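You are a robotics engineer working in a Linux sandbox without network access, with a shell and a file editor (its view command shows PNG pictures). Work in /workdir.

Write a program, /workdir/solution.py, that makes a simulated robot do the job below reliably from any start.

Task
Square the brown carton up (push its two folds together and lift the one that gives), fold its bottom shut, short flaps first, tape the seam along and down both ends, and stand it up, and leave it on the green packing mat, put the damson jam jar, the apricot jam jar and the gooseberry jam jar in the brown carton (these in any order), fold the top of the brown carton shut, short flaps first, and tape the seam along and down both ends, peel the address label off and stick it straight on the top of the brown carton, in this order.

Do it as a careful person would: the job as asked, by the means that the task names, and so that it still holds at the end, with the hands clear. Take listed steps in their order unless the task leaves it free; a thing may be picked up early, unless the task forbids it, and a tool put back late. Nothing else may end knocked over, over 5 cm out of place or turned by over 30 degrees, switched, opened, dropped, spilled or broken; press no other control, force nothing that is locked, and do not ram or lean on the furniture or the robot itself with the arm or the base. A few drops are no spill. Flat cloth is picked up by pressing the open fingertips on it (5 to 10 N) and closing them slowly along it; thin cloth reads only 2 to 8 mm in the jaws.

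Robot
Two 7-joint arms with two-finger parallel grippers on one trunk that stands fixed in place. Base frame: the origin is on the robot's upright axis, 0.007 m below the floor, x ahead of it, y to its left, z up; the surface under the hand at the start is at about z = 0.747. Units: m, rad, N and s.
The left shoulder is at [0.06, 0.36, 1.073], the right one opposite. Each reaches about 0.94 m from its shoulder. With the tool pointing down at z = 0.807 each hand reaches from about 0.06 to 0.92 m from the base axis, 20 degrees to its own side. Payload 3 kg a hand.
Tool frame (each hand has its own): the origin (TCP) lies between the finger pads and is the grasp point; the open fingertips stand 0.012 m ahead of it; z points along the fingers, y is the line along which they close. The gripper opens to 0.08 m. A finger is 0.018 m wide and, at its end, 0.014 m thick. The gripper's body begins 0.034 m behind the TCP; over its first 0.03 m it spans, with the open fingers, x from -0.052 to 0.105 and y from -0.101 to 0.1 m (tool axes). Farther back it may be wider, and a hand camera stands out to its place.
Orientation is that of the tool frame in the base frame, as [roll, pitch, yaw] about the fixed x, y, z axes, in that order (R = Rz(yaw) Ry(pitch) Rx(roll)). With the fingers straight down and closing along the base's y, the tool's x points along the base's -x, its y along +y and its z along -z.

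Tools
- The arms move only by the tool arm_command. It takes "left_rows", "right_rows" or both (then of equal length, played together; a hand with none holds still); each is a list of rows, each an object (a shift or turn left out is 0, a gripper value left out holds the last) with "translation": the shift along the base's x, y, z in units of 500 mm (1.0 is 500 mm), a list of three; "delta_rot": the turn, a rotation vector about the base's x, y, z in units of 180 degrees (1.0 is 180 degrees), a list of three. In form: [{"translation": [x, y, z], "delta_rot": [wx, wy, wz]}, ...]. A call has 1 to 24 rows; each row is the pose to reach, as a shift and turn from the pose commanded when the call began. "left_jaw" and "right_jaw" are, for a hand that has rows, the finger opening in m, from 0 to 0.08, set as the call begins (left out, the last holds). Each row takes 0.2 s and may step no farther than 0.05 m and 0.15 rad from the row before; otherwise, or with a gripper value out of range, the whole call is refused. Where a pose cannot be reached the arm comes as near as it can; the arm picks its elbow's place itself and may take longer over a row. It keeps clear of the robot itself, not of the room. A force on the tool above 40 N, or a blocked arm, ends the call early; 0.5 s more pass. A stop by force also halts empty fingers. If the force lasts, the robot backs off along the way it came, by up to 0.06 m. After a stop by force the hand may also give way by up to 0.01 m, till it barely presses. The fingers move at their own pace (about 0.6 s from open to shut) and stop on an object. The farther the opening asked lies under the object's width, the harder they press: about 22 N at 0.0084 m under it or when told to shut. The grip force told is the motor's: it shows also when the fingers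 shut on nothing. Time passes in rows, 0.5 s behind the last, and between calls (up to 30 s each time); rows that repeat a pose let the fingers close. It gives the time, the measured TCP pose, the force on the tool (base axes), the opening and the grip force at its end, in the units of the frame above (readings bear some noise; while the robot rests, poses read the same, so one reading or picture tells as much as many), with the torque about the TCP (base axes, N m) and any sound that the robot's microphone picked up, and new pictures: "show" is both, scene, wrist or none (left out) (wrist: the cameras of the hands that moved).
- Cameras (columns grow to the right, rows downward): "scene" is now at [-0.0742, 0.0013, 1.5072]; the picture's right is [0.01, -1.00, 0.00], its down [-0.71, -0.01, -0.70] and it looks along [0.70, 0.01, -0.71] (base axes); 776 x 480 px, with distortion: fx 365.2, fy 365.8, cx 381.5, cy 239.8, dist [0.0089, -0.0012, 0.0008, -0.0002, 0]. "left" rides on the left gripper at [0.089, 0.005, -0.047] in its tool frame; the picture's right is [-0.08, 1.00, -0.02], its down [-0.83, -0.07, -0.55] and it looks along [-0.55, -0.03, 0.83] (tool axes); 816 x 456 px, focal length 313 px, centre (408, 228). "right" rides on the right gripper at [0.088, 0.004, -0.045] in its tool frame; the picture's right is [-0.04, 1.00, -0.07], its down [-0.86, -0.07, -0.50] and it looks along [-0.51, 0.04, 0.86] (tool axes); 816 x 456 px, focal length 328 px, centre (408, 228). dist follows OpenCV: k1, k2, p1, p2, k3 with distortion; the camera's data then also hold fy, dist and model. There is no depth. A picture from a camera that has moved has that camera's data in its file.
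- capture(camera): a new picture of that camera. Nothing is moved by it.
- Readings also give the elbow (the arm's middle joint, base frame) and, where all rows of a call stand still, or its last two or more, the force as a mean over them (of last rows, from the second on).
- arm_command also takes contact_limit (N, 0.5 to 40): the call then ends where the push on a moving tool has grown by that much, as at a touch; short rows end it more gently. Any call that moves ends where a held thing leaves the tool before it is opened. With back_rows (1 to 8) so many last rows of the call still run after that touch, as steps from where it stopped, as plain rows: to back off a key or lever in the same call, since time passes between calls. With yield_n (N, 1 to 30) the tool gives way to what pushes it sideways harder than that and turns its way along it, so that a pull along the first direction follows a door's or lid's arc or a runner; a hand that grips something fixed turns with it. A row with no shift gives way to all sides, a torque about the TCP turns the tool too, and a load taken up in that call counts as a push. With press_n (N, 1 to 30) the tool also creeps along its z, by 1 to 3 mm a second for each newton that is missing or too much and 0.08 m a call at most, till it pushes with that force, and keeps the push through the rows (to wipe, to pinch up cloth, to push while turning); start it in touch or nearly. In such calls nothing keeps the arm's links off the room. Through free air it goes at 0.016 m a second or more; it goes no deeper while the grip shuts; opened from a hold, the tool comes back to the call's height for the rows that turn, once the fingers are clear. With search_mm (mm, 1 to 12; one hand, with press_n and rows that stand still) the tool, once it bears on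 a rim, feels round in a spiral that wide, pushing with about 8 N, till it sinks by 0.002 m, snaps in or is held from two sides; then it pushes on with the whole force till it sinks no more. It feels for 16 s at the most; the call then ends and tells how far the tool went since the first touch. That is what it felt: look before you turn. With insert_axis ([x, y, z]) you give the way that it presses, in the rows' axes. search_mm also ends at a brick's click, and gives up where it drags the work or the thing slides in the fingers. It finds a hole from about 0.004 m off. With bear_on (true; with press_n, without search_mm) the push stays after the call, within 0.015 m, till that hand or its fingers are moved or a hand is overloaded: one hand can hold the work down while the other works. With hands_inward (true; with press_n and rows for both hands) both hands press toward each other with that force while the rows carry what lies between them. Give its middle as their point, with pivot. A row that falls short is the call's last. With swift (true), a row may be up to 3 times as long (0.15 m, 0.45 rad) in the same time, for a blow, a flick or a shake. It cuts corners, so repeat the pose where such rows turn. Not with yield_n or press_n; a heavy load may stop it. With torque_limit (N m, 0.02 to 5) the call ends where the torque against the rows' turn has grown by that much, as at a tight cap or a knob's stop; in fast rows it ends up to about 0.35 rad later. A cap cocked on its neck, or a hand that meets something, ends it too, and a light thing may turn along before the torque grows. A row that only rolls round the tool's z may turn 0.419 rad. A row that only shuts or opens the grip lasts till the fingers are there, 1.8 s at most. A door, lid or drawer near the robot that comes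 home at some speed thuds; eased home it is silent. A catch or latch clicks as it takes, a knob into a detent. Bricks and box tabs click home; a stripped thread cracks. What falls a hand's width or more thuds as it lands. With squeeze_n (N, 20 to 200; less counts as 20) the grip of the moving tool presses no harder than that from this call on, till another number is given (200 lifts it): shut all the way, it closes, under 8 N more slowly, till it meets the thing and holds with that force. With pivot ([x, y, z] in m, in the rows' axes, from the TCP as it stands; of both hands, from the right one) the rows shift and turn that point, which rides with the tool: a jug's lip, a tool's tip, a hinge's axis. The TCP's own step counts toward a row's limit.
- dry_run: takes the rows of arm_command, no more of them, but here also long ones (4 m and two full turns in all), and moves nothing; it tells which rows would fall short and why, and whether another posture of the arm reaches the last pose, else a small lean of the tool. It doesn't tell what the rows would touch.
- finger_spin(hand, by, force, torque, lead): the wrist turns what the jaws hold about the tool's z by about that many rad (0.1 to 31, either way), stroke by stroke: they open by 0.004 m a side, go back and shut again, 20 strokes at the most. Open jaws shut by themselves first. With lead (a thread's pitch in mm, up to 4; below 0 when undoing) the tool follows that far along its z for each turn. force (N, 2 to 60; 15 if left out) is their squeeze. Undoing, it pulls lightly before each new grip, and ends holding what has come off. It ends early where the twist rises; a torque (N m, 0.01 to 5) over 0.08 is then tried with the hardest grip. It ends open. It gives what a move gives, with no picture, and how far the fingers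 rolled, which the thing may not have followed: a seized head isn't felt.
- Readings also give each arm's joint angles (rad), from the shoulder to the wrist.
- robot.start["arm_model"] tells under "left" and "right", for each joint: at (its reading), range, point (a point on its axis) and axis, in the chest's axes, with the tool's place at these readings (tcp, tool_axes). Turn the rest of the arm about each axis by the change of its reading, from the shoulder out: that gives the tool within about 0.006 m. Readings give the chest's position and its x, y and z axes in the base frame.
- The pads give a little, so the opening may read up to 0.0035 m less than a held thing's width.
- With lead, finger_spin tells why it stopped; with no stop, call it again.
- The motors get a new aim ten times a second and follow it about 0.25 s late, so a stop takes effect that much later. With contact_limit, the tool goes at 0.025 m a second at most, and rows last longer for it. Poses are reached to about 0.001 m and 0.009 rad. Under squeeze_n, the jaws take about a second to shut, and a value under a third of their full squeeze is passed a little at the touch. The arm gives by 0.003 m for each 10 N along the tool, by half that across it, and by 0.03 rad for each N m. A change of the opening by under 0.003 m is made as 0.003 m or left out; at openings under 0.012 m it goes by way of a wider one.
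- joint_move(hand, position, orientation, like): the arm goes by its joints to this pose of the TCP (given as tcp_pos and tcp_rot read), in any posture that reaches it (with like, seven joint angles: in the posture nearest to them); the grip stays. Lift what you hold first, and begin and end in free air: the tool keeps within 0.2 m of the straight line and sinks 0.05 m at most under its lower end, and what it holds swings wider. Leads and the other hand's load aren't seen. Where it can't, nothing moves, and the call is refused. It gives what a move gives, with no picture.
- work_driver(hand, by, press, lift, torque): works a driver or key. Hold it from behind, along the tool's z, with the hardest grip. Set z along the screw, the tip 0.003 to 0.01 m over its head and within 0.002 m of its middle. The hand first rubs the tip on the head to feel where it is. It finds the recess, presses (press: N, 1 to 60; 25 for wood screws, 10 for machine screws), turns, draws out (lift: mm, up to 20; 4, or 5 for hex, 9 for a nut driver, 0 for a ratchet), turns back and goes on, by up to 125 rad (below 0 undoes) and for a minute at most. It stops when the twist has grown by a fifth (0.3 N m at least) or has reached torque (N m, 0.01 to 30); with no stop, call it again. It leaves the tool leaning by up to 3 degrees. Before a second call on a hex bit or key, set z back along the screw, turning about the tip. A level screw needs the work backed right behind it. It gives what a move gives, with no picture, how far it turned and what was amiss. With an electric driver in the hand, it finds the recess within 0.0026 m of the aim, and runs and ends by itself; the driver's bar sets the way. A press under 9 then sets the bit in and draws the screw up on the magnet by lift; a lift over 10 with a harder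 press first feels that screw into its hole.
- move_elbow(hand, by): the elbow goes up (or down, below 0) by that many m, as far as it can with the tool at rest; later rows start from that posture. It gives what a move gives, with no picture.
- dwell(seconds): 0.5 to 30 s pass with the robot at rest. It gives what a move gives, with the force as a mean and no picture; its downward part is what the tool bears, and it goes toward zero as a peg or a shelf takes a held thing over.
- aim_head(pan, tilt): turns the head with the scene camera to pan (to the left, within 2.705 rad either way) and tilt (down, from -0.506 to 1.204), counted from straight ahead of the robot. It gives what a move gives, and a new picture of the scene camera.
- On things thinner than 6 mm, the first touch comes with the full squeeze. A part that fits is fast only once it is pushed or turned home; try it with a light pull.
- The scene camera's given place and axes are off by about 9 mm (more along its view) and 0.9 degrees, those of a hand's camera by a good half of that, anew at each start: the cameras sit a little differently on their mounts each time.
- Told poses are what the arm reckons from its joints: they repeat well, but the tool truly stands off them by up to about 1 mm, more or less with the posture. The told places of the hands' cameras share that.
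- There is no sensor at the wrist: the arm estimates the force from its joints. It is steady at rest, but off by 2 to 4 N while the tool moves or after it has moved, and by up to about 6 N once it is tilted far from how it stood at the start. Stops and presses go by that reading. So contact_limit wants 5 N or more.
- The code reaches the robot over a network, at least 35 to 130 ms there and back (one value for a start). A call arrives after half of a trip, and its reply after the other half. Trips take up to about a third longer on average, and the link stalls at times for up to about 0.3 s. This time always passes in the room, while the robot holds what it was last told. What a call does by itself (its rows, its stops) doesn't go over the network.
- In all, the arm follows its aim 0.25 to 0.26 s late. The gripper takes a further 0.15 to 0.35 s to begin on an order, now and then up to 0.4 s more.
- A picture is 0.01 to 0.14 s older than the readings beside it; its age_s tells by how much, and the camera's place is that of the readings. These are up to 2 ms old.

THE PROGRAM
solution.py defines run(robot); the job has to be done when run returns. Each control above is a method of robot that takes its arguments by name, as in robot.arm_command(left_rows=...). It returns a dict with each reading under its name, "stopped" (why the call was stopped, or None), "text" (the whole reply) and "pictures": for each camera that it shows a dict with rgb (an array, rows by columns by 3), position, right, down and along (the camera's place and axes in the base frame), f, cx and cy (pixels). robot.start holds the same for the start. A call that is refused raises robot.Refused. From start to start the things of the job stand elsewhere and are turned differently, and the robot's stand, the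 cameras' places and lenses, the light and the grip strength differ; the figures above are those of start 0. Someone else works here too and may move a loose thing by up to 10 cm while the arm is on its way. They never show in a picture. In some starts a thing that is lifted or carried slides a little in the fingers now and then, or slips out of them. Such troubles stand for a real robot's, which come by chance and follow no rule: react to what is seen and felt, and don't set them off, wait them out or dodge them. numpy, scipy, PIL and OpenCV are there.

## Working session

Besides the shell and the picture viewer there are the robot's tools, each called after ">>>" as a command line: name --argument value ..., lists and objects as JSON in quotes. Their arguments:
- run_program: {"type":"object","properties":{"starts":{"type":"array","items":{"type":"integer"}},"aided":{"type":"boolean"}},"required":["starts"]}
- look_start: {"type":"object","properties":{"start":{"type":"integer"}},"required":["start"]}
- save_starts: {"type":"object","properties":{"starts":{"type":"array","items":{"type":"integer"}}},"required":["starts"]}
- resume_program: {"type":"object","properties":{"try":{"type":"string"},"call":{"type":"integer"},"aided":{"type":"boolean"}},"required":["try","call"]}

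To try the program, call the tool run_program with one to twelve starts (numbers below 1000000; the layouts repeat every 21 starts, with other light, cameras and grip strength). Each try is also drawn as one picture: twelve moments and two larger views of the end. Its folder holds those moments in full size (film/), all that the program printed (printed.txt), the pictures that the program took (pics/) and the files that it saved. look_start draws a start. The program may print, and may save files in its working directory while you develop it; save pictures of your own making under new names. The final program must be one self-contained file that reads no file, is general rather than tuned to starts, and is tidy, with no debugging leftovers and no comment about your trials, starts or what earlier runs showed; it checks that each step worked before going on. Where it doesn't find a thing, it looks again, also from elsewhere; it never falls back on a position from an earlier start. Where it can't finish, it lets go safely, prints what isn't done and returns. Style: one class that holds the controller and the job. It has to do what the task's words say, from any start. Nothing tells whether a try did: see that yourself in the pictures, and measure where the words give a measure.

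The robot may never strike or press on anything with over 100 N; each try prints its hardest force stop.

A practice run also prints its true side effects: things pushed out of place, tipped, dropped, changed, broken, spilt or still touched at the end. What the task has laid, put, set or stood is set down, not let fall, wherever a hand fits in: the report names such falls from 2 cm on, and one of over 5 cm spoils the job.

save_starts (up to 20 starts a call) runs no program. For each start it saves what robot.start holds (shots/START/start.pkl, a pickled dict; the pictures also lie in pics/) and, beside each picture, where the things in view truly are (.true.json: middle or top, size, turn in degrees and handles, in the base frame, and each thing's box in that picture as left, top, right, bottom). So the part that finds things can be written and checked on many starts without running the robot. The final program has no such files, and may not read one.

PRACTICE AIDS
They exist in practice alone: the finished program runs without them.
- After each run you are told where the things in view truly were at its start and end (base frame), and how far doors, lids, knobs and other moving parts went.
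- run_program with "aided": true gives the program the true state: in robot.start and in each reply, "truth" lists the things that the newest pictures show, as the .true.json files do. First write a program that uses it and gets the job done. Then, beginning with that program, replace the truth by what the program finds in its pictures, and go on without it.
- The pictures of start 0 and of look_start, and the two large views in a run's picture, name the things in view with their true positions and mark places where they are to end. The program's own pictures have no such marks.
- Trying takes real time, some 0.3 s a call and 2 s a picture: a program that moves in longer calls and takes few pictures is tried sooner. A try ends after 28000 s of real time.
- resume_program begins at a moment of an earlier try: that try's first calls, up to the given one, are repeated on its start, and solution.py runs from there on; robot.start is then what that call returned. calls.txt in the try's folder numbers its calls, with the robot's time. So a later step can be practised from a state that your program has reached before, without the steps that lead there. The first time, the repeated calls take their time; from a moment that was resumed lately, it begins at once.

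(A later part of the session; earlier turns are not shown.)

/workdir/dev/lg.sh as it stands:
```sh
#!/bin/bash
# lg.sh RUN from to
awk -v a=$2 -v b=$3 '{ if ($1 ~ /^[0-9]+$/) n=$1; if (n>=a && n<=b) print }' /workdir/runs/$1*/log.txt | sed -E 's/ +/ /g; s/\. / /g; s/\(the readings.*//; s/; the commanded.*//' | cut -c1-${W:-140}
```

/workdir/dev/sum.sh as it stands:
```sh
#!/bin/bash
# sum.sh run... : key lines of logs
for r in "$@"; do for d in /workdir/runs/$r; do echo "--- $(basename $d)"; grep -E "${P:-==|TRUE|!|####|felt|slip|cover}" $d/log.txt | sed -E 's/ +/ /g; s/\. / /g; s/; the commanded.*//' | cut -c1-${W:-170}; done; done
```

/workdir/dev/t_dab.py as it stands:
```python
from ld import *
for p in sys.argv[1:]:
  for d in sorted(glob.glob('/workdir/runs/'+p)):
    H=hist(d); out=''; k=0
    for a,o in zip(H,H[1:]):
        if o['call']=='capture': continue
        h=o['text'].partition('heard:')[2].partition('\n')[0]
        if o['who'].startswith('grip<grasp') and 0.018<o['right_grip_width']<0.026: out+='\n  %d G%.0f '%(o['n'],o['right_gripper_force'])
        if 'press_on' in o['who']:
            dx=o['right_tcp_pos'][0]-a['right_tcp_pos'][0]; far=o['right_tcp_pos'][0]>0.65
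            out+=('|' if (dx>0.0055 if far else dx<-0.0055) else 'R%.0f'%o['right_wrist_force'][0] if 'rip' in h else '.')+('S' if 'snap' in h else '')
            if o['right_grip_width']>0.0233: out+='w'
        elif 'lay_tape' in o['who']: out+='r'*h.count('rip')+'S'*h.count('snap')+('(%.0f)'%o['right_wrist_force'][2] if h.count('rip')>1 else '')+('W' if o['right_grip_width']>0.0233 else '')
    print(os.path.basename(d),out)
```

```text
truly, at the start (base frame, m): green packing mat top [0.74, -0.016, 0.735], turned -96.0 degrees; damson jam jar middle [0.61, -0.222, 0.767], turned 102.0 degrees; brown carton inside top [0.697, 0.068, 0.809], turned -103.0 degrees; apricot jam jar middle [0.725, -0.255, 0.767], turned -107.0 degrees; gooseberry jam jar middle [0.889, -0.26, 0.767], turned -126.0 degrees; address label middle [0.615, 0.266, 0.81], turned -99.0 degrees; label feeder middle [0.654, 0.26, 0.773], turned -99.0 degrees; brown carton right bottom flap middle [0.621, -0.089, 0.74], turned to -0.0 degrees (shut 90.0, open 0.0); brown carton back bottom flap middle [0.624, -0.059, 0.746], turned to 0.0 degrees (shut 90.0, open 0.0); brown carton right wall middle [0.699, -0.108, 0.74], turned to 2.0 degrees (shut 90.0, open 0.0); brown carton left bottom flap middle [0.668, 0.106, 0.743], turned to 0.0 degrees (shut 90.0, open 0.0); brown carton back wall middle [0.706, -0.078, 0.746], turned to 178.0 degrees (shut 90.0, open 0.0); brown carton front bottom flap middle [0.657, 0.077, 0.737], turned to 0.0 degrees (shut 90.0, open 0.0); brown carton right top flap middle [0.777, -0.126, 0.74], turned to -0.0 degrees (shut 90.0, open 0.0); brown carton back top flap middle [0.787, -0.098, 0.746], turned to 0.0 degrees (shut 90.0, open 0.0); brown carton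 left wall middle [0.745, 0.087, 0.743], turned to 2.0 degrees (shut 90.0, open 0.0)
truly, at the end (base frame, m): brown carton middle [0.688, -0.013, 0.785], turned -3.0 degrees; green packing mat top [0.74, -0.016, 0.735], turned -96.0 degrees; address label middle [0.65, -0.047, 0.835], turned -94.0 degrees; brown carton back top flap middle [0.684, -0.121, 0.833], turned to 90.2 degrees (shut 90.0, open 0.0); brown carton front top flap middle [0.686, -0.049, 0.833], turned to 90.2 degrees (shut 90.0, open 0.0); label feeder middle [0.654, 0.26, 0.773], turned -99.0 degrees; brown carton back wall middle [0.682, -0.157, 0.785], turned to 90.9 degrees (shut 90.0, open 0.0); brown carton left top flap middle [0.619, -0.081, 0.83], turned to 89.9 degrees (shut 90.0, open 0.0); brown carton right top flap middle [0.751, -0.089, 0.83], turned to 89.9 degrees (shut 90.0, open 0.0); red tape gun middle [0.826, -0.42, 0.764], turned -22.0 degrees; brown carton left wall middle [0.583, -0.079, 0.785], turned to 89.1 degrees (shut 90.0, open 0.0); brown carton right wall middle [0.786, -0.091, 0.785], turned to 89.1 degrees (shut 90.0, open 0.0)
truly, parts that move: brown carton right bottom flap turns from 90 (shut) to 0 (open) degrees: -0 at the start, -0 to 151.3 on the way, 89.7 at the end; brown carton back bottom flap turns from 90 (shut) to 0 (open) degrees: 0 at the start, -0.2 to 90.4 on the way, 90 at the end; brown carton right wall turns from 90 (shut) to 0 (open) degrees: 2 at the start, 2 to 135 on the way, 89.1 at the end; brown carton left bottom flap turns from 90 (shut) to 0 (open) degrees: 0 at the start, 0 to 150.6 on the way, 89.7 at the end; brown carton back wall turns from 90 (shut) to 0 (open) degrees: 178 at the start, 45 to 178 on the way, 90.9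 at the end; brown carton front bottom flap turns from 90 (shut) to 0 (open) degrees: 0 at the start, 0 to 90.4 on the way, 90 at the end; brown carton right top flap turns from 90 (shut) to 0 (open) degrees: -0 at the start, -0.6 to 90 on the way, 89.9 at the end; brown carton back top flap turns from 90 (shut) to 0 (open) degrees: 0 at the start, -102.7 to 90.3 on the way, 90.2 at the end
The carton is packed, taped and labelled.

start 82: the program ran to its end; ended at 1105 s after 663 calls; force stops 0; side effects: none; picture: runs/064_start82/film.png
truly, at the start (base frame, m): brown carton middle [0.734, 0.167, 0.747], turned -89.0 degrees; green packing mat top [0.745, 0.098, 0.745], turned -89.0 degrees; damson jam jar middle [0.595, -0.135, 0.776], turned -167.0 degrees; brown carton inside top [0.692, 0.166, 0.819], turned -89.0 degrees; apricot jam jar middle [0.696, -0.15, 0.776], turned -75.0 degrees; gooseberry jam jar middle [0.852, -0.135, 0.776], turned -131.0 degrees; address label middle [0.67, 0.391, 0.821], turned -89.0 degrees; brown carton right bottom flap middle [0.657, -0.004, 0.75], turned to -0.0 degrees (shut 90.0, open 0.0); brown carton back bottom flap middle [0.653, 0.026, 0.756], turned to 0.0 degrees (shut 90.0, open 0.0); brown carton back wall middle [0.737, 0.027, 0.756], turned to 178.0 degrees (shut 90.0, open 0.0); label feeder middle [0.71, 0.392, 0.783], turned -89.0 degrees; brown carton left bottom flap middle [0.653, 0.196, 0.754], turned to 0.0 degrees (shut 90.0, open 0.0); brown carton front bottom flap middle [0.65, 0.166, 0.747], turned to 0.0 degrees (shut 90.0, open 0.0); brown carton back top flap middle [0.821, 0.029, 0.756], turned to 0.0 degrees (shut 90.0, open 0.0); red tape gun middle [0.813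, -0.273, 0.774], turned 33.0 degrees; brown carton left wall middle [0.733, 0.197, 0.754], turned to 2.0 degrees (shut 90.0, open 0.0)
truly, at the end (base frame, m): brown carton middle [0.702, 0.063, 0.795], turned 0.0 degrees; green packing mat top [0.745, 0.098, 0.745], turned -89.0 degrees; address label middle [0.665, 0.026, 0.845], turned -90.0 degrees; brown carton back top flap middle [0.701, -0.045, 0.843], turned to 90.2 degrees (shut 90.0, open 0.0); brown carton front top flap middle [0.702, 0.027, 0.843], turned to 90.2 degrees (shut 90.0, open 0.0); brown carton back wall middle [0.701, -0.081, 0.795], turned to 89.7 degrees (shut 90.0, open 0.0); label feeder middle [0.709, 0.392, 0.783], turned -89.0 degrees; brown carton left top flap middle [0.636, -0.009, 0.84], turned to 89.9 degrees (shut 90.0, open 0.0); red tape gun middle [0.815, -0.273, 0.774], turned 34.0 degrees; brown carton right top flap middle [0.768, -0.009, 0.84], turned to 89.9 degrees (shut 90.0, open 0.0); brown carton left wall middle [0.6, -0.009, 0.795], turned to 90.3 degrees (shut 90.0, open 0.0); brown carton right wall middle [0.804, -0.009, 0.795], turned to 90.3 degrees (shut 90.0, open 0.0)
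truly, parts that move: brown carton right bottom flap turns from 90 (shut) to 0 (open) degrees: -0 at the start, -0.1 to 150.8 on the way, 89.7 at the end; brown carton back bottom flap turns from 90 (shut) to 0 (open) degrees: 0 at the start, -0.3 to 90.4 on the way, 90 at the end; brown carton back wall turns from 90 (shut) to 0 (open) degrees: 178 at the start, 45 to 178 on the way, 89.7 at the end; brown carton left bottom flap turns from 90 (shut) to 0 (open) degrees: 0 at the start, 0 to 150.1 on the way, 89.7 at the end; brown carton front bottom flap turns from 90 (shut) to 0 (open) degrees: 0 at the start, 0 to 90.4 on the way, 90.1 at the end; brown carton back top flap turns from 90 (shut) to 0 (open) degrees: 0 at the start, -103.5 to 90.3 on the way, 90.2 at the end; brown carton left wall turns from 90 (shut) to 0 (open) degrees: 2 at the start, 2 to 135 on the way, 90.3 at the end; brown carton left top flap turns from 90 (shut) to 0 (open) degrees: 0 at the start, -105.8 to 90 on the way, 89.9 at the end
The carton is packed, taped and labelled.

start 83: the program ran to its end; ended at 940 s after 554 calls; force stops 0; side effects: none; picture: runs/064_start83/film.png
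truly, at the start (base frame, m): brown carton middle [0.687, 0.124, 0.747], turned -71.0 degrees; green packing mat top [0.731, 0.042, 0.746], turned -94.0 degrees; damson jam jar middle [0.584, -0.192, 0.776], turned -86.0 degrees; brown carton inside top [0.647, 0.11, 0.819], turned -71.0 degrees; apricot jam jar middle [0.726, -0.194, 0.776], turned 155.0 degrees; gooseberry jam jar middle [0.811, -0.208, 0.776], turned -66.0 degrees; address label middle [0.729, 0.313, 0.821], turned -81.0 degrees; brown carton left bottom flap middle [0.602, 0.127, 0.754], turned to 0.0 degrees (shut 90.0, open 0.0); red tape gun middle [0.701, -0.342, 0.775], turned -32.0 degrees; brown carton front bottom flap middle [0.607, 0.097, 0.747], turned to 0.0 degrees (shut 90.0, open 0.0); brown carton left wall middle [0.677, 0.152, 0.754], turned to 2.0 degrees (shut 90.0, open 0.0); brown carton right bottom flap middle [0.665, -0.063, 0.75], turned to -0.0 degrees (shut 90.0, open 0.0); brown carton back bottom flap middle [0.652, -0.035, 0.756], turned to 0.0 degrees (shut 90.0, open 0.0); brown carton left top flap middle [0.753, 0.178, 0.754], turned to 0.0 degrees (shut 90.0, open 0.0); brown carton back wall middle [0.732, -0.009, 0.756], turned to 178.0 degrees (shut 90.0, open 0.0); brown carton front top flap middle [0.766, 0.151, 0.747], turned to 0.0 degrees (shut 90.0, open 0.0)
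truly, at the end (base frame, m): brown carton middle [0.679, 0.013, 0.795], turned -4.0 degrees; green packing mat top [0.731, 0.042, 0.746], turned -94.0 degrees; address label middle [0.64, -0.021, 0.846], turned -93.0 degrees; brown carton back top flap middle [0.673, -0.095, 0.844], turned to 90.1 degrees (shut 90.0, open 0.0); brown carton front top flap middle [0.677, -0.022, 0.844], turned to 90.2 degrees (shut 90.0, open 0.0); red tape gun middle [0.7, -0.342, 0.775], turned -32.0 degrees; brown carton back wall middle [0.671, -0.13, 0.795], turned to 90.6 degrees (shut 90.0, open 0.0); brown carton left top flap middle [0.609, -0.054, 0.84], turned to 89.8 degrees (shut 90.0, open 0.0); brown carton right top flap middle [0.741, -0.063, 0.84], turned to 89.8 degrees (shut 90.0, open 0.0); label feeder middle [0.768, 0.319, 0.783], turned -81.0 degrees; brown carton left wall middle [0.573, -0.052, 0.795], turned to 89.4 degrees (shut 90.0, open 0.0); brown carton right wall middle [0.777, -0.065, 0.795], turned to 89.4 degrees (shut 90.0, open 0.0); leaflet middle [1.005, 0.082, 0.878], turned -81.0 degrees
truly, parts that move: brown carton left bottom flap turns from 90 (shut) to 0 (open) degrees: 0 at the start, 0 to 151.3 on the way, 89.8 at the end; brown carton front bottom flap turns from 90 (shut) to 0 (open) degrees: 0 at the start, 0 to 90.4 on the way, 90.1 at the end; brown carton left wall turns from 90 (shut) to 0 (open) degrees: 2 at the start, 2 to 135 on the way, 89.4 at the end; brown carton right bottom flap turns from 90 (shut) to 0 (open) degrees: -0 at the start, -0 to 151.2 on the way, 89.8 at the end; brown carton back bottom flap turns from 90 (shut) to 0 (open) degrees: 0 at the start, -0.2 to 90.4 on the way, 90 at the end; brown carton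 left top flap turns from 90 (shut) to 0 (open) degrees: 0 at the start, -105.6 to 90.1 on the way, 89.8 at the end; brown carton back wall turns from 90 (shut) to 0 (open) degrees: 178 at the start, 45 to 178 on the way, 90.6 at the end; brown carton front top flap turns from 90 (shut) to 0 (open) degrees: 0 at the start, -103.8 to 90.3 on the way, 90.2 at the end
The carton is packed, taped and labelled.

start 68: the program ran to its end; ended at 345 s after 237 calls; force stops 3, the hardest at 42 N; side effects: none; picture: runs/064_start68/film.png
truly, at the start (base frame, m): brown carton middle [0.703, 0.12, 0.738], turned -73.0 degrees; green packing mat top [0.723, 0.076, 0.736], turned -90.0 degrees; damson jam jar middle [0.545, -0.049, 0.769], turned 165.0 degrees; brown carton inside top [0.663, 0.108, 0.81], turned -73.0 degrees; apricot jam jar middle [0.559, -0.144, 0.769], turned -129.0 degrees; gooseberry jam jar middle [0.832, -0.143, 0.769], turned 106.0 degrees; address label middle [0.706, 0.353, 0.811], turned -94.0 degrees; label feeder middle [0.746, 0.35, 0.774], turned -94.0 degrees; brown carton left wall middle [0.695, 0.149, 0.744], turned to 2.0 degrees (shut 90.0, open 0.0); brown carton left bottom flap middle [0.618, 0.126, 0.744], turned to 0.0 degrees (shut 90.0, open 0.0); brown carton left top flap middle [0.771, 0.172, 0.744], turned to 0.0 degrees (shut 90.0, open 0.0); brown carton front bottom flap middle [0.623, 0.096, 0.738], turned to 0.0 degrees (shut 90.0, open 0.0); brown carton front top flap middle [0.784, 0.144, 0.738], turned to 0.0 degrees (shut 90.0, open 0.0); brown carton right bottom flap middle [0.676, -0.066, 0.741], turned to -0.0 degrees (shut 90.0, open 0.0); brown carton back bottom flap middle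 [0.663, -0.038, 0.747], turned to 0.0 degrees (shut 90.0, open 0.0); red tape gun middle [0.74, -0.27, 0.765], turned 26.0 degrees
truly, at the end (base frame, m): brown carton middle [0.662, 0.043, 0.855], turned -91.0 degrees; green packing mat top [0.723, 0.076, 0.736], turned -90.0 degrees; damson jam jar middle [0.576, -0.541, 0.769], turned 165.0 degrees; brown carton inside top [0.734, 0.042, 0.897], turned -91.0 degrees; apricot jam jar middle [0.657, -0.54, 0.769], turned -129.0 degrees; gooseberry jam jar middle [0.575, -0.461, 0.769], turned 106.0 degrees; address label middle [0.706, 0.353, 0.811], turned -94.0 degrees; brown carton right bottom flap middle [0.662, -0.127, 0.935], turned to -1.5 degrees (shut 90.0, open 0.0); brown carton left bottom flap middle [0.67, 0.073, 0.935], turned to -1.4 degrees (shut 90.0, open 0.0); brown carton front bottom flap middle [0.663, 0.043, 0.939], turned to 1.5 degrees (shut 90.0, open 0.0); brown carton back bottom flap middle [0.669, -0.097, 0.939], turned to 0.6 degrees (shut 90.0, open 0.0); brown carton right wall middle [0.663, -0.127, 0.855], turned to 2.0 degrees (shut 90.0, open 0.0); brown carton left wall middle [0.669, 0.073, 0.855], turned to 2.0 degrees (shut 90.0, open 0.0); brown carton back wall middle [0.67, -0.097, 0.855], turned to 178.0 degrees (shut 90.0, open 0.0); red tape gun middle [0.74, -0.27, 0.765], turned 26.0 degrees; brown carton right top flap middle [0.663, -0.127, 0.775], turned to 0.4 degrees (shut 90.0, open 0.0)
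truly, parts that move: brown carton left wall turns from 90 (shut) to 0 (open) degrees: 2 at the start, 2 to 2 on the way, 2 at the end; brown carton left bottom flap turns from 90 (shut) to 0 (open) degrees: 0 at the start, -1.7 to 0 on the way, -1.4 at the end; brown carton left top flap turns from 90 (shut) to 0 (open) degrees: 0 at the start, -1.3 to 0 on the way, -1.3 at the end; brown carton front bottom flap turns from 90 (shut) to 0 (open) degrees: 0 at the start, 0 to 2.2 on the way, 1.5 at the end; brown carton front top flap turns from 90 (shut) to 0 (open) degrees: 0 at the start, 0 to 1.4 on the way, 1.2 at the end; brown carton right bottom flap turns from 90 (shut) to 0 (open) degrees: -0 at the start, -1.9 to -0 on the way, -1.5 at the end; brown carton back bottom flap turns from 90 (shut) to 0 (open) degrees: 0 at the start, 0 to 2.4 on the way, 0.6 at the end; brown carton back wall turns from 90 (shut) to 0 (open) degrees: 178 at the start, 178 to 178 on the way, 178 at the end
Not done (the carton will not turn): fold its bottom shut, tape its bottom, stand it on the mat, put the jars in, fold its top shut, tape its top, stick the label on

start 71: the program ran to its end; ended at 956 s after 594 calls; force stops 0; side effects: none; picture: runs/064_start71/film.png
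truly, at the start (base frame, m): brown carton middle [0.704, 0.034, 0.732], turned -114.0 degrees; green packing mat top [0.702, -0.071, 0.73], turned -95.0 degrees; damson jam jar middle [0.834, -0.315, 0.762], turned 130.0 degrees; brown carton inside top [0.665, 0.051, 0.804], turned -114.0 degrees; apricot jam jar middle [0.629, -0.287, 0.762], turned 12.0 degrees; gooseberry jam jar middle [0.745, -0.276, 0.762], turned -61.0 degrees; address label middle [0.75, 0.24, 0.805], turned -65.0 degrees; brown carton left bottom flap middle [0.643, 0.094, 0.738], turned to 0.0 degrees (shut 90.0, open 0.0); brown carton right wall middle [0.635, -0.122, 0.734], turned to 2.0 degrees (shut 90.0, open 0.0); brown carton right top flap middle [0.708, -0.154, 0.734], turned to -0.0 degrees (shut 90.0, open 0.0); brown carton front bottom flap middle [0.627, 0.068, 0.732], turned to 0.0 degrees (shut 90.0, open 0.0); brown carton back wall middle [0.647, -0.094, 0.741], turned to 178.0 degrees (shut 90.0, open 0.0); brown carton back top flap middle [0.724, -0.128, 0.741], turned to 0.0 degrees (shut 90.0, open 0.0); brown carton right bottom flap middle [0.562, -0.09, 0.734], turned to -0.0 degrees (shut 90.0, open 0.0); brown carton back bottom flap middle [0.571, -0.06, 0.741], turned to 0.0 degrees (shut 90.0, open 0.0); red tape gun middle [0.676, -0.482, 0.759], turned 6.0 degrees
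truly, at the end (base frame, m): brown carton middle [0.662, 0.01, 0.78], turned -4.0 degrees; address label middle [0.623, -0.026, 0.83], turned -94.0 degrees; brown carton front top flap middle [0.66, -0.026, 0.828], turned to 90.2 degrees (shut 90.0, open 0.0); brown carton back top flap middle [0.657, -0.098, 0.828], turned to 90.2 degrees (shut 90.0, open 0.0); brown carton back wall middle [0.655, -0.134, 0.78], turned to 91.2 degrees (shut 90.0, open 0.0); brown carton left top flap middle [0.592, -0.057, 0.825], turned to 89.9 degrees (shut 90.0, open 0.0); label feeder middle [0.786, 0.256, 0.768], turned -65.0 degrees; brown carton right top flap middle [0.724, -0.067, 0.825], turned to 89.9 degrees (shut 90.0, open 0.0); red tape gun middle [0.666, -0.497, 0.759], turned 10.0 degrees; brown carton left wall middle [0.557, -0.055, 0.78], turned to 88.8 degrees (shut 90.0, open 0.0); brown carton right wall middle [0.76, -0.069, 0.78], turned to 88.8 degrees (shut 90.0, open 0.0)
truly, parts that move: brown carton left bottom flap turns from 90 (shut) to 0 (open) degrees: 0 at the start, 0 to 152.5 on the way, 89.7 at the end; brown carton right wall turns from 90 (shut) to 0 (open) degrees: 2 at the start, 2 to 135 on the way, 88.8 at the end; brown carton right top flap turns from 90 (shut) to 0 (open) degrees: -0 at the start, -0.4 to 90 on the way, 89.9 at the end; brown carton front bottom flap turns from 90 (shut) to 0 (open) degrees: 0 at the start, 0 to 90.4 on the way, 90.1 at the end; brown carton back wall turns from 90 (shut) to 0 (open) degrees: 178 at the start, 45 to 178 on the way, 91.2 at the end; brown carton back top flap turns from 90 (shut) to 0 (open) degrees: 0 at the start, -103.9 to 90.3 on the way, 90.2 at the end; brown carton right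 bottom flap turns from 90 (shut) to 0 (open) degrees: -0 at the start, -0 to 149.3 on the way, 89.7 at the end; brown carton back bottom flap turns from 90 (shut) to 0 (open) degrees: 0 at the start, -0.2 to 90.4 on the way, 90 at the end
The carton is packed, taped and labelled.

start 77: the program ran to its end; ended at 1002 s after 605 calls; force stops 0; side effects: none; picture: runs/064_start77/film.png
truly, at the start (base frame, m): green packing mat top [0.742, 0.028, 0.747], turned -84.0 degrees; damson jam jar middle [0.662, -0.191, 0.779], turned -125.0 degrees; brown carton inside top [0.743, 0.186, 0.821], turned -172.0 degrees; apricot jam jar middle [0.66, -0.336, 0.779], turned 88.0 degrees; gooseberry jam jar middle [0.853, -0.18, 0.779], turned -105.0 degrees; address label middle [0.648, 0.315, 0.822], turned -78.0 degrees; brown carton back bottom flap middle [0.598, 0.207, 0.758], turned to 0.0 degrees (shut 90.0, open 0.0); brown carton right bottom flap middle [0.569, 0.199, 0.751], turned to -0.0 degrees (shut 90.0, open 0.0); brown carton back wall middle [0.61, 0.125, 0.758], turned to 178.0 degrees (shut 90.0, open 0.0); brown carton right wall middle [0.58, 0.12, 0.751], turned to 2.0 degrees (shut 90.0, open 0.0); label feeder middle [0.687, 0.324, 0.785], turned -78.0 degrees; brown carton right top flap middle [0.592, 0.041, 0.751], turned to -0.0 degrees (shut 90.0, open 0.0); brown carton back top flap middle [0.622, 0.042, 0.758], turned to 0.0 degrees (shut 90.0, open 0.0); brown carton front bottom flap middle [0.737, 0.227, 0.749], turned to 0.0 degrees (shut 90.0, open 0.0); brown carton left bottom flap middle [0.767, 0.228, 0.755], turned to 0.0 degrees (shut 90.0, open 0.0); brown carton left wall middle [0.778, 0.149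, 0.755], turned to 2.0 degrees (shut 90.0, open 0.0)
truly, at the end (base frame, m): brown carton middle [0.706, -0.008, 0.797], turned -3.0 degrees; green packing mat top [0.742, 0.028, 0.747], turned -84.0 degrees; address label middle [0.668, -0.043, 0.847], turned -94.0 degrees; brown carton front top flap middle [0.705, -0.044, 0.845], turned to 90.2 degrees (shut 90.0, open 0.0); brown carton back top flap middle [0.703, -0.116, 0.845], turned to 90.2 degrees (shut 90.0, open 0.0); brown carton back wall middle [0.701, -0.152, 0.797], turned to 90.5 degrees (shut 90.0, open 0.0); brown carton left top flap middle [0.638, -0.077, 0.841], turned to 89.9 degrees (shut 90.0, open 0.0); label feeder middle [0.687, 0.324, 0.785], turned -78.0 degrees; brown carton right top flap middle [0.77, -0.083, 0.841], turned to 89.9 degrees (shut 90.0, open 0.0); red tape gun middle [0.856, -0.362, 0.776], turned 3.0 degrees; brown carton left wall middle [0.602, -0.076, 0.797], turned to 89.5 degrees (shut 90.0, open 0.0); brown carton right wall middle [0.805, -0.085, 0.797], turned to 89.5 degrees (shut 90.0, open 0.0)
truly, parts that move: brown carton back bottom flap turns from 90 (shut) to 0 (open) degrees: 0 at the start, -0.2 to 90.5 on the way, 90.1 at the end; brown carton right bottom flap turns from 90 (shut) to 0 (open) degrees: -0 at the start, -0 to 152.7 on the way, 89.8 at the end; brown carton back wall turns from 90 (shut) to 0 (open) degrees: 178 at the start, 45 to 178 on the way, 90.5 at the end; brown carton right wall turns from 90 (shut) to 0 (open) degrees: 2 at the start, 2 to 135 on the way, 89.5 at the end; brown carton right top flap turns from 90 (shut) to 0 (open) degrees: -0 at the start, -0.4 to 90 on the way, 89.9 at the end; brown carton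 back top flap turns from 90 (shut) to 0 (open) degrees: 0 at the start, -104.2 to 90.3 on the way, 90.2 at the end; brown carton front bottom flap turns from 90 (shut) to 0 (open) degrees: 0 at the start, 0 to 90.5 on the way, 90.1 at the end; brown carton left bottom flap turns from 90 (shut) to 0 (open) degrees: 0 at the start, 0 to 150.7 on the way, 89.8 at the end
The carton is packed, taped and labelled.
```

```bash
cd /workdir/dev; P='!|#### [FE]|cover ends F|cover 0' W=150 ./sum.sh '064*'; OMP_NUM_THREADS=1 python t_dab.py '064*'
```

```text
--- 064_start68
139 t222 crease_bottom_short_flaps<act:966 L[0.667 0.146 0.963] F[ 2 -1 4] w0.0800 R[ 0.679 -0.201 0.963] F[ 0 -4 3] w0.0798 ! stopped in row 3 (right
139 !! SNAG stopped in row 3 (right hand): the force on the tool passed its limit at 42 N (the readings are from after the stop)
156 t245 crease_bottom_short_flaps<act:964 L[0.661 0.146 0.965] F[ 2 -3 3] w0.0800 R[ 0.671 -0.2 0.965] F[ 2 -2 0] w0.0798 ! stopped in row 2 (right h
156 !! SNAG stopped in row 2 (right hand): the force on the tool passed its limit at 40 N (the readings are from after the stop)
174 t270 crease_bottom_short_flaps<act:966 L[0.668 0.144 0.963] F[ 2 -1 5] w0.0800 R[ 0.677 -0.202 0.963] F[ 4 -5 4] w0.0798 ! stopped in row 3 (right
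174 !! SNAG stopped in row 3 (right hand): the force on the tool passed its limit at 40 N (the readings are from after the stop)
190 !! SNAG the fingers missed
206 !! SNAG the fingers missed
222 !! SNAG the fingers missed
#### FAILED Traceback (most recent call last):
237 #### END t345 cpu 23
--- 064_start71
210 t323 take_gun<act:1068 R[ 0.625 -0.506 0.83 ] F[ 3 -2 1] w0.0000 ! stopped in row 4 (right hand): the held thing left the tool
210 !! SNAG stopped in row 4 (right hand): the held thing left the tool
594 #### END t956 cpu 40
--- 064_start74
 cover ends False
647 #### END t1060 cpu 41
--- 064_start75
 cover ends False
632 #### END t1066 cpu 40
--- 064_start76
393 t640 lift_jar<load_jar:806 R[ 0.757 -0.627 0.835] F[1 0 0] w0.0330 ! stopped in row 5 (right hand): the held thing left the tool
393 !! SNAG stopped in row 5 (right hand): the held thing left the tool
584 #### END t974 cpu 41
--- 064_start77
79 t121 drag<act:851 L[ 0.662 -0.062 0.869] F[ 0 -2 1] w0.0800 ! left hand out of reach, approached as far as the arm can: row 3 (row 3: the arm would
79 !! SNAG out of reach
81 t123 let_go<make_room:279 L[ 0.662 -0.062 0.869] F[ 0 -1 0] w0.0800 ! left hand out of reach, approached as far as the arm can: row 1 (row 1: the a
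605 #### END t1001 cpu 39
--- 064_start78
#### FAILED tion.py", line 720, in attempt
569 #### END t906 cpu 40
--- 064_start79
552 #### END t902 cpu 39
--- 064_start80
 cover ends False
 cover ends False
 cover 0.64
 cover 0.64
717 #### END t1178 cpu 42
--- 064_start81
 cover ends False
 cover ends False
 cover ends False
789 #### END t1342 cpu 42
--- 064_start82
 cover ends False
663 #### END t1105 cpu 42
--- 064_start83
554 #### END t939 cpu 38
064_start68 
064_start71 
  208 G32 
  228 G32 |..R7|...R7|...R5|rrrr(6)rrrr(8)r.R2|..R-4|.R3|S
  477 G32 |..R6|...R7|...R7|rrrr(7)rrrr(7)r.R-1|..R-5|..R-6|S
064_start74 
  205 G32 |..R7|.......|...R6|rrrr(8)rrr(9)r..R-4|..R-7|..R-5|S
  284 G32 |..R6|...R7....R6|rrrr(7)rrr(8)r.R-3|.R-2|..R-6|S
  529 G32 |..R8|...R8|...R6.rrrr(11)rrrr(10)r.R-2|..R-4|..R-4|S
064_start75 
  189 G37 |..R6|......|...R7|rrrr(3)rrrr(5)r..R-4|.R1|..R-3|S
  265 G37 |..R4|...R7|...R5.rrrr(3)rrrr(5)r..R-4|..R-5|.R-0|S
  517 G37 |..R5|...R7|...R5|rrrr(4)rrr(4)r..R-4|.R0|.R0|S
064_start76 
  188 G44 |..R5|...R4|...R4|rrrr(6)rrr(4)r..R-4|..R-5|.R-3|S
  468 G44 |..R5|...R4|...R4|rrrr(4)rrrr(6)r.R-2|.R-2|..R-6|S
064_start77 
  233 G28 |..R5|...R3|...R4|rrrr(4)rrrr(4)r.R-4|.R-5|..R-6|S
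  489 G28 |..R4|...R4....R4|rrrr(1)rrrrr(3)r.R-4|..R-6|.R-3|S
064_start78 
  187 G39 |..R4|...R2|...R2|rrrr(8)rrrrr(7)r..R-8|..R-8|..R-8|S
  448 G39 |.R0....R3|...R2|rrrr(6)rrrr(6)r.R-5|..R-6|..R-7|S
064_start79 
  190 G41 |..R6|...R6....R4|rrrr(1)rrr(6)r..R-4|..R-4|.R-0|S
  435 G41 |..R5|..R3....R4|rrrr(4)rrrr(4)r..R-5|..R-3|..R-3|S
064_start80 
  188 G26 |...R4|....R4|...R3|rrrr(8)rrrrr(9)r.R-5|.R-6|.R-6|S
  434 G26 |..R2|.......|...R4|rrrrr(6)S..R-5|..R-5|...R-7|S
  513 G26 |..R4|....R5|...R4|rrrr(5)S..R-8|.......w|w.w.w.w.w.w.w.w|wSWW
  597 G26 |..R1|...R3|...R3|rrrr(4)S...R-9|...R-4|...R-8|S
064_start81 
  185 G20 |..R6|.......|....R7|rrrr(5)rS..R-3|..R-4|..R-2|S
  264 G20 |...R7|.......|....R7|rrrr(5)rrr(8)r..R-4|..R-3|..R-3|S
  344 G20 |...R7|....R7|....R7|rrrr(4)rrr(4)r..R-4|...R-4|...R-2|S
  594 G19 |...R8|.......|....R7|rrrr(5)rrrrr(5)r.R-1|.R0|.R-0|S
  671 G20 |...R7|....R7|....R7|rrrr(4)rrrrr(3)r..R-2|..R-1|..R-2|S
064_start82 
  209 G40 |..R5|...R4|...R5|rrrr(7)rrrr(10)r.R-5|.R-4|.R-5|S
  467 G40 |..R6|.......|....R6|rrrr(7)rrr(10)r..R-5|.R-4|..R-6|S
  545 G40 |..R5....R6|...R4|rrrr(6)rrr(7)r.R-2|.R-3|..R-7|S
064_start83 
  193 G31 |..R1|...R0|...R2|rrrr(5)rrrr(7)r.R-7|.R-5|.R-7|S
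  436 G31 |..R3|...R2|...R0|rrrr(2)rrrr(6)r.R-4|..R-6|..R-8|S
```

```bash
cd /workdir/dev; W=170 ./lg.sh 064_start68 80 135 | grep -v -E "swing<stand|wait<look|inspect<inspect"
```

```text
83 == inspect lying [0.604 0.096 0.736] yaw 0.8 ang 2.0 [ 0 -0 1 1 1 0 1 1.] match 0.76
 TRUE err [ 0.6 -0.6 -0.1] rpy [-0.1 -0 0.7] ang 2.0 [nan 0 nan -0 nan 0 nan -0.]
83 #### STEP 1 square the carton up
84 t128 push_square<act:875 L[0.602 0.218 0.859] F[ 1 -1 -1] w0.0500 R[ 0.607 -0.164 0.867] F[ 1 -2 2] w0.0500 
87 t132 push_square<act:877 L[0.602 0.218 0.755] F[ 2 -1 1] w0.0500 R[ 0.608 -0.164 0.762] F[0 0 1] w0.0500 
88 t132 feel_table<feel_table:894 R[ 0.608 -0.168 0.755] F[ 0 -1 2] w0.0500 
89 t133 touch<feel_table:217 R[ 0.608 -0.168 0.754] F[ 0 -1 2] w0.0500 
90 t134 touch<feel_table:217 R[ 0.608 -0.168 0.752] F[0 0 2] w0.0500 
91 t135 touch<feel_table:217 R[ 0.608 -0.168 0.751] F[ 0 -1 2] w0.0500 
92 t136 touch<feel_table:217 R[ 0.608 -0.168 0.75 ] F[ 1 -1 2] w0.0500 
93 t137 touch<feel_table:217 R[ 0.608 -0.168 0.749] F[ 1 -1 3] w0.0498 
94 t138 touch<feel_table:217 R[ 0.609 -0.168 0.749] F[ 0 -2 7] w0.0500 
95 t138 touch<feel_table:217 R[ 0.609 -0.168 0.749] F[ 2 -2 8] w0.0500 
96 t139 feel_table<feel_table:894 L[0.602 0.22 0.755] F[ 1 -1 0] w0.0500 
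97 t140 touch<feel_table:217 L[0.602 0.22 0.754] F[ 1 -1 -1] w0.0500 
98 t141 touch<feel_table:217 L[0.602 0.22 0.753] F[ 1 -1 -1] w0.0500 
99 t142 touch<feel_table:217 L[0.602 0.22 0.751] F[ 2 -1 0] w0.0500 
100 t143 touch<feel_table:217 L[0.602 0.22 0.749] F[ 1 -2 0] w0.0500 
101 t144 touch<feel_table:217 L[0.602 0.22 0.749] F[ 1 -1 2] w0.0500 
102 t144 touch<feel_table:217 L[0.602 0.22 0.749] F[ 0 -1 6] w0.0500 
 felt {'right': np.float64(0.7367), 'left': np.float64(0.7366)} true [0.723, 0.076, 0.736]
103 t147 push_square<act:880 L[0.603 0.206 0.751] F[ 0 13 2] w0.0500 R[ 0.608 -0.153 0.757] F[ 4 -12 2] w0.0500 
104 t152 push_square<act:881 L[0.603 0.187 0.754] F[1 0 2] w0.0500 R[ 0.608 -0.127 0.852] F[0 0 0] w0.0500 
105 t157 push_square<act:881 L[0.602 0.193 0.752] F[ 3 -2 -1] w0.0500 R[ 0.606 -0.049 0.888] F[ 2 -1 1] w0.0500 
106 t160 push_square<act:883 L[0.6 0.363 0.953] F[ 2 -2 -1] w0.0500 
107 t165 push_square<act:884 R[0.605 0.044 0.85 ] F[1 0 2] w0.0500 
108 t173 wait<push_square:211 L[0.6 0.363 0.953] F[ 1 -2 -1] w0.0500 R[0.605 0.044 0.85 ] F[1 0 2] w0.0500 
109 t176 push_square<act:886 R[ 0.606 -0.049 0.968] F[ 2 -1 1] w0.0500 
116 == inspect lying [ 0.609 -0.076 0.737] yaw 1.7 ang 179.8 [1 0 1 1 2 1 1 1.] match 0.63
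 TRUE err [ 4.6 -139.2 -0.4] rpy [0.1 0 1.3] ang 2.0 [nan nan 0 -0 nan nan -0 0.]
116 #### STEP 2 fold its bottom shut
117 t187 swing<tip_up:259 R[ 0.473 -0.01 1.067] F[ 2 -2 1] w0.0800 
118 t190 tip_up<act:924 R[ 0.459 -0.011 0.743] F[ 0 -3 3] w0.0400 
121 t193 tip_up<act:926 R[ 0.504 -0.009 0.743] F[-1 -3 1] w0.0400 
122 t194 grip<grasp:203 R[ 0.503 -0.009 0.743] F[-2 -2 2] w0.0078 
123 t199 tip_up<act:928 R[ 0.663 -0.025 0.96 ] F[1 0 0] w0.0078 
124 t201 grip<tip_up:203 R[ 0.663 -0.025 0.96 ] F[0 0 0] w0.0398 
125 t203 tip_up<act:931 R[ 0.604 -0.065 1.049] F[ 2 -1 1] w0.0398 
132 == inspect inverted [ 0.665 -0.028 0.856] yaw 92.3 ang 176.0 [ 2 0 -0 1 2 1 2 1.] match 0.64
 TRUE err [ 0.2 -1.6 -0.1] rpy [ 0.1 0 89.8] ang 2.0 [ 1 -2 1 -2 nan -1 nan 0.]
133 t215 swing<crease_bottom_short_flaps:259 L[0.658 0.145 1.041] F[ 1 -2 0] w0.0800 
134 t218 swing<crease_bottom_short_flaps:259 R[ 0.672 -0.2 1.041] F[ 1 -2 1] w0.0798 
135 t219 crease_bottom_short_flaps<act:962 L[0.658 0.145 0.991] F[ 2 -3 -1] w0.0800 R[ 0.672 -0.2 0.991] F[ 2 -3 -1] w0.0798 
```

```bash
cd /workdir; ls; ls dev; wc -l src/*.py
```

```text
__pycache__
dev
pics
runs
shots
solution.py
src
start0
__pycache__
_a.py
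_e.py
a_head0.py
b_see0.py
build.py
c_see_round.py
cal.pkl
core.py
data.py
e1.py
e2.py
e3.py
e4.py
e5.py
e6.py
e7.py
e8.py
e9.py
ed.py
go.sh
hist.py
k1.py
k2.py
kin2.py
lay.pkl
lay.py
ld.py
lg.sh
lib0.py
lib1.py
mock.py
mont.py
mq.py
off.py
plot.py
prim.py
see.sh
sum.sh
sur
t_box.py
t_dab.py
t_flap.py
t_gauge.py
t_gun.py
t_j2.py
t_j3.py
t_j4.py
t_jar.py
t_slip.py
t_sur.py
t_unm.py
track.py
v1.py
v2.py
v3.py
v4.py
v5.py
v6.py
v7.py
vt.py
wrap.py
x1.py
x2.py
x3.py
  137 src/a_head.py
  144 src/b_move.py
  361 src/c_see.py
  734 src/d_job.py
 1376 total
```

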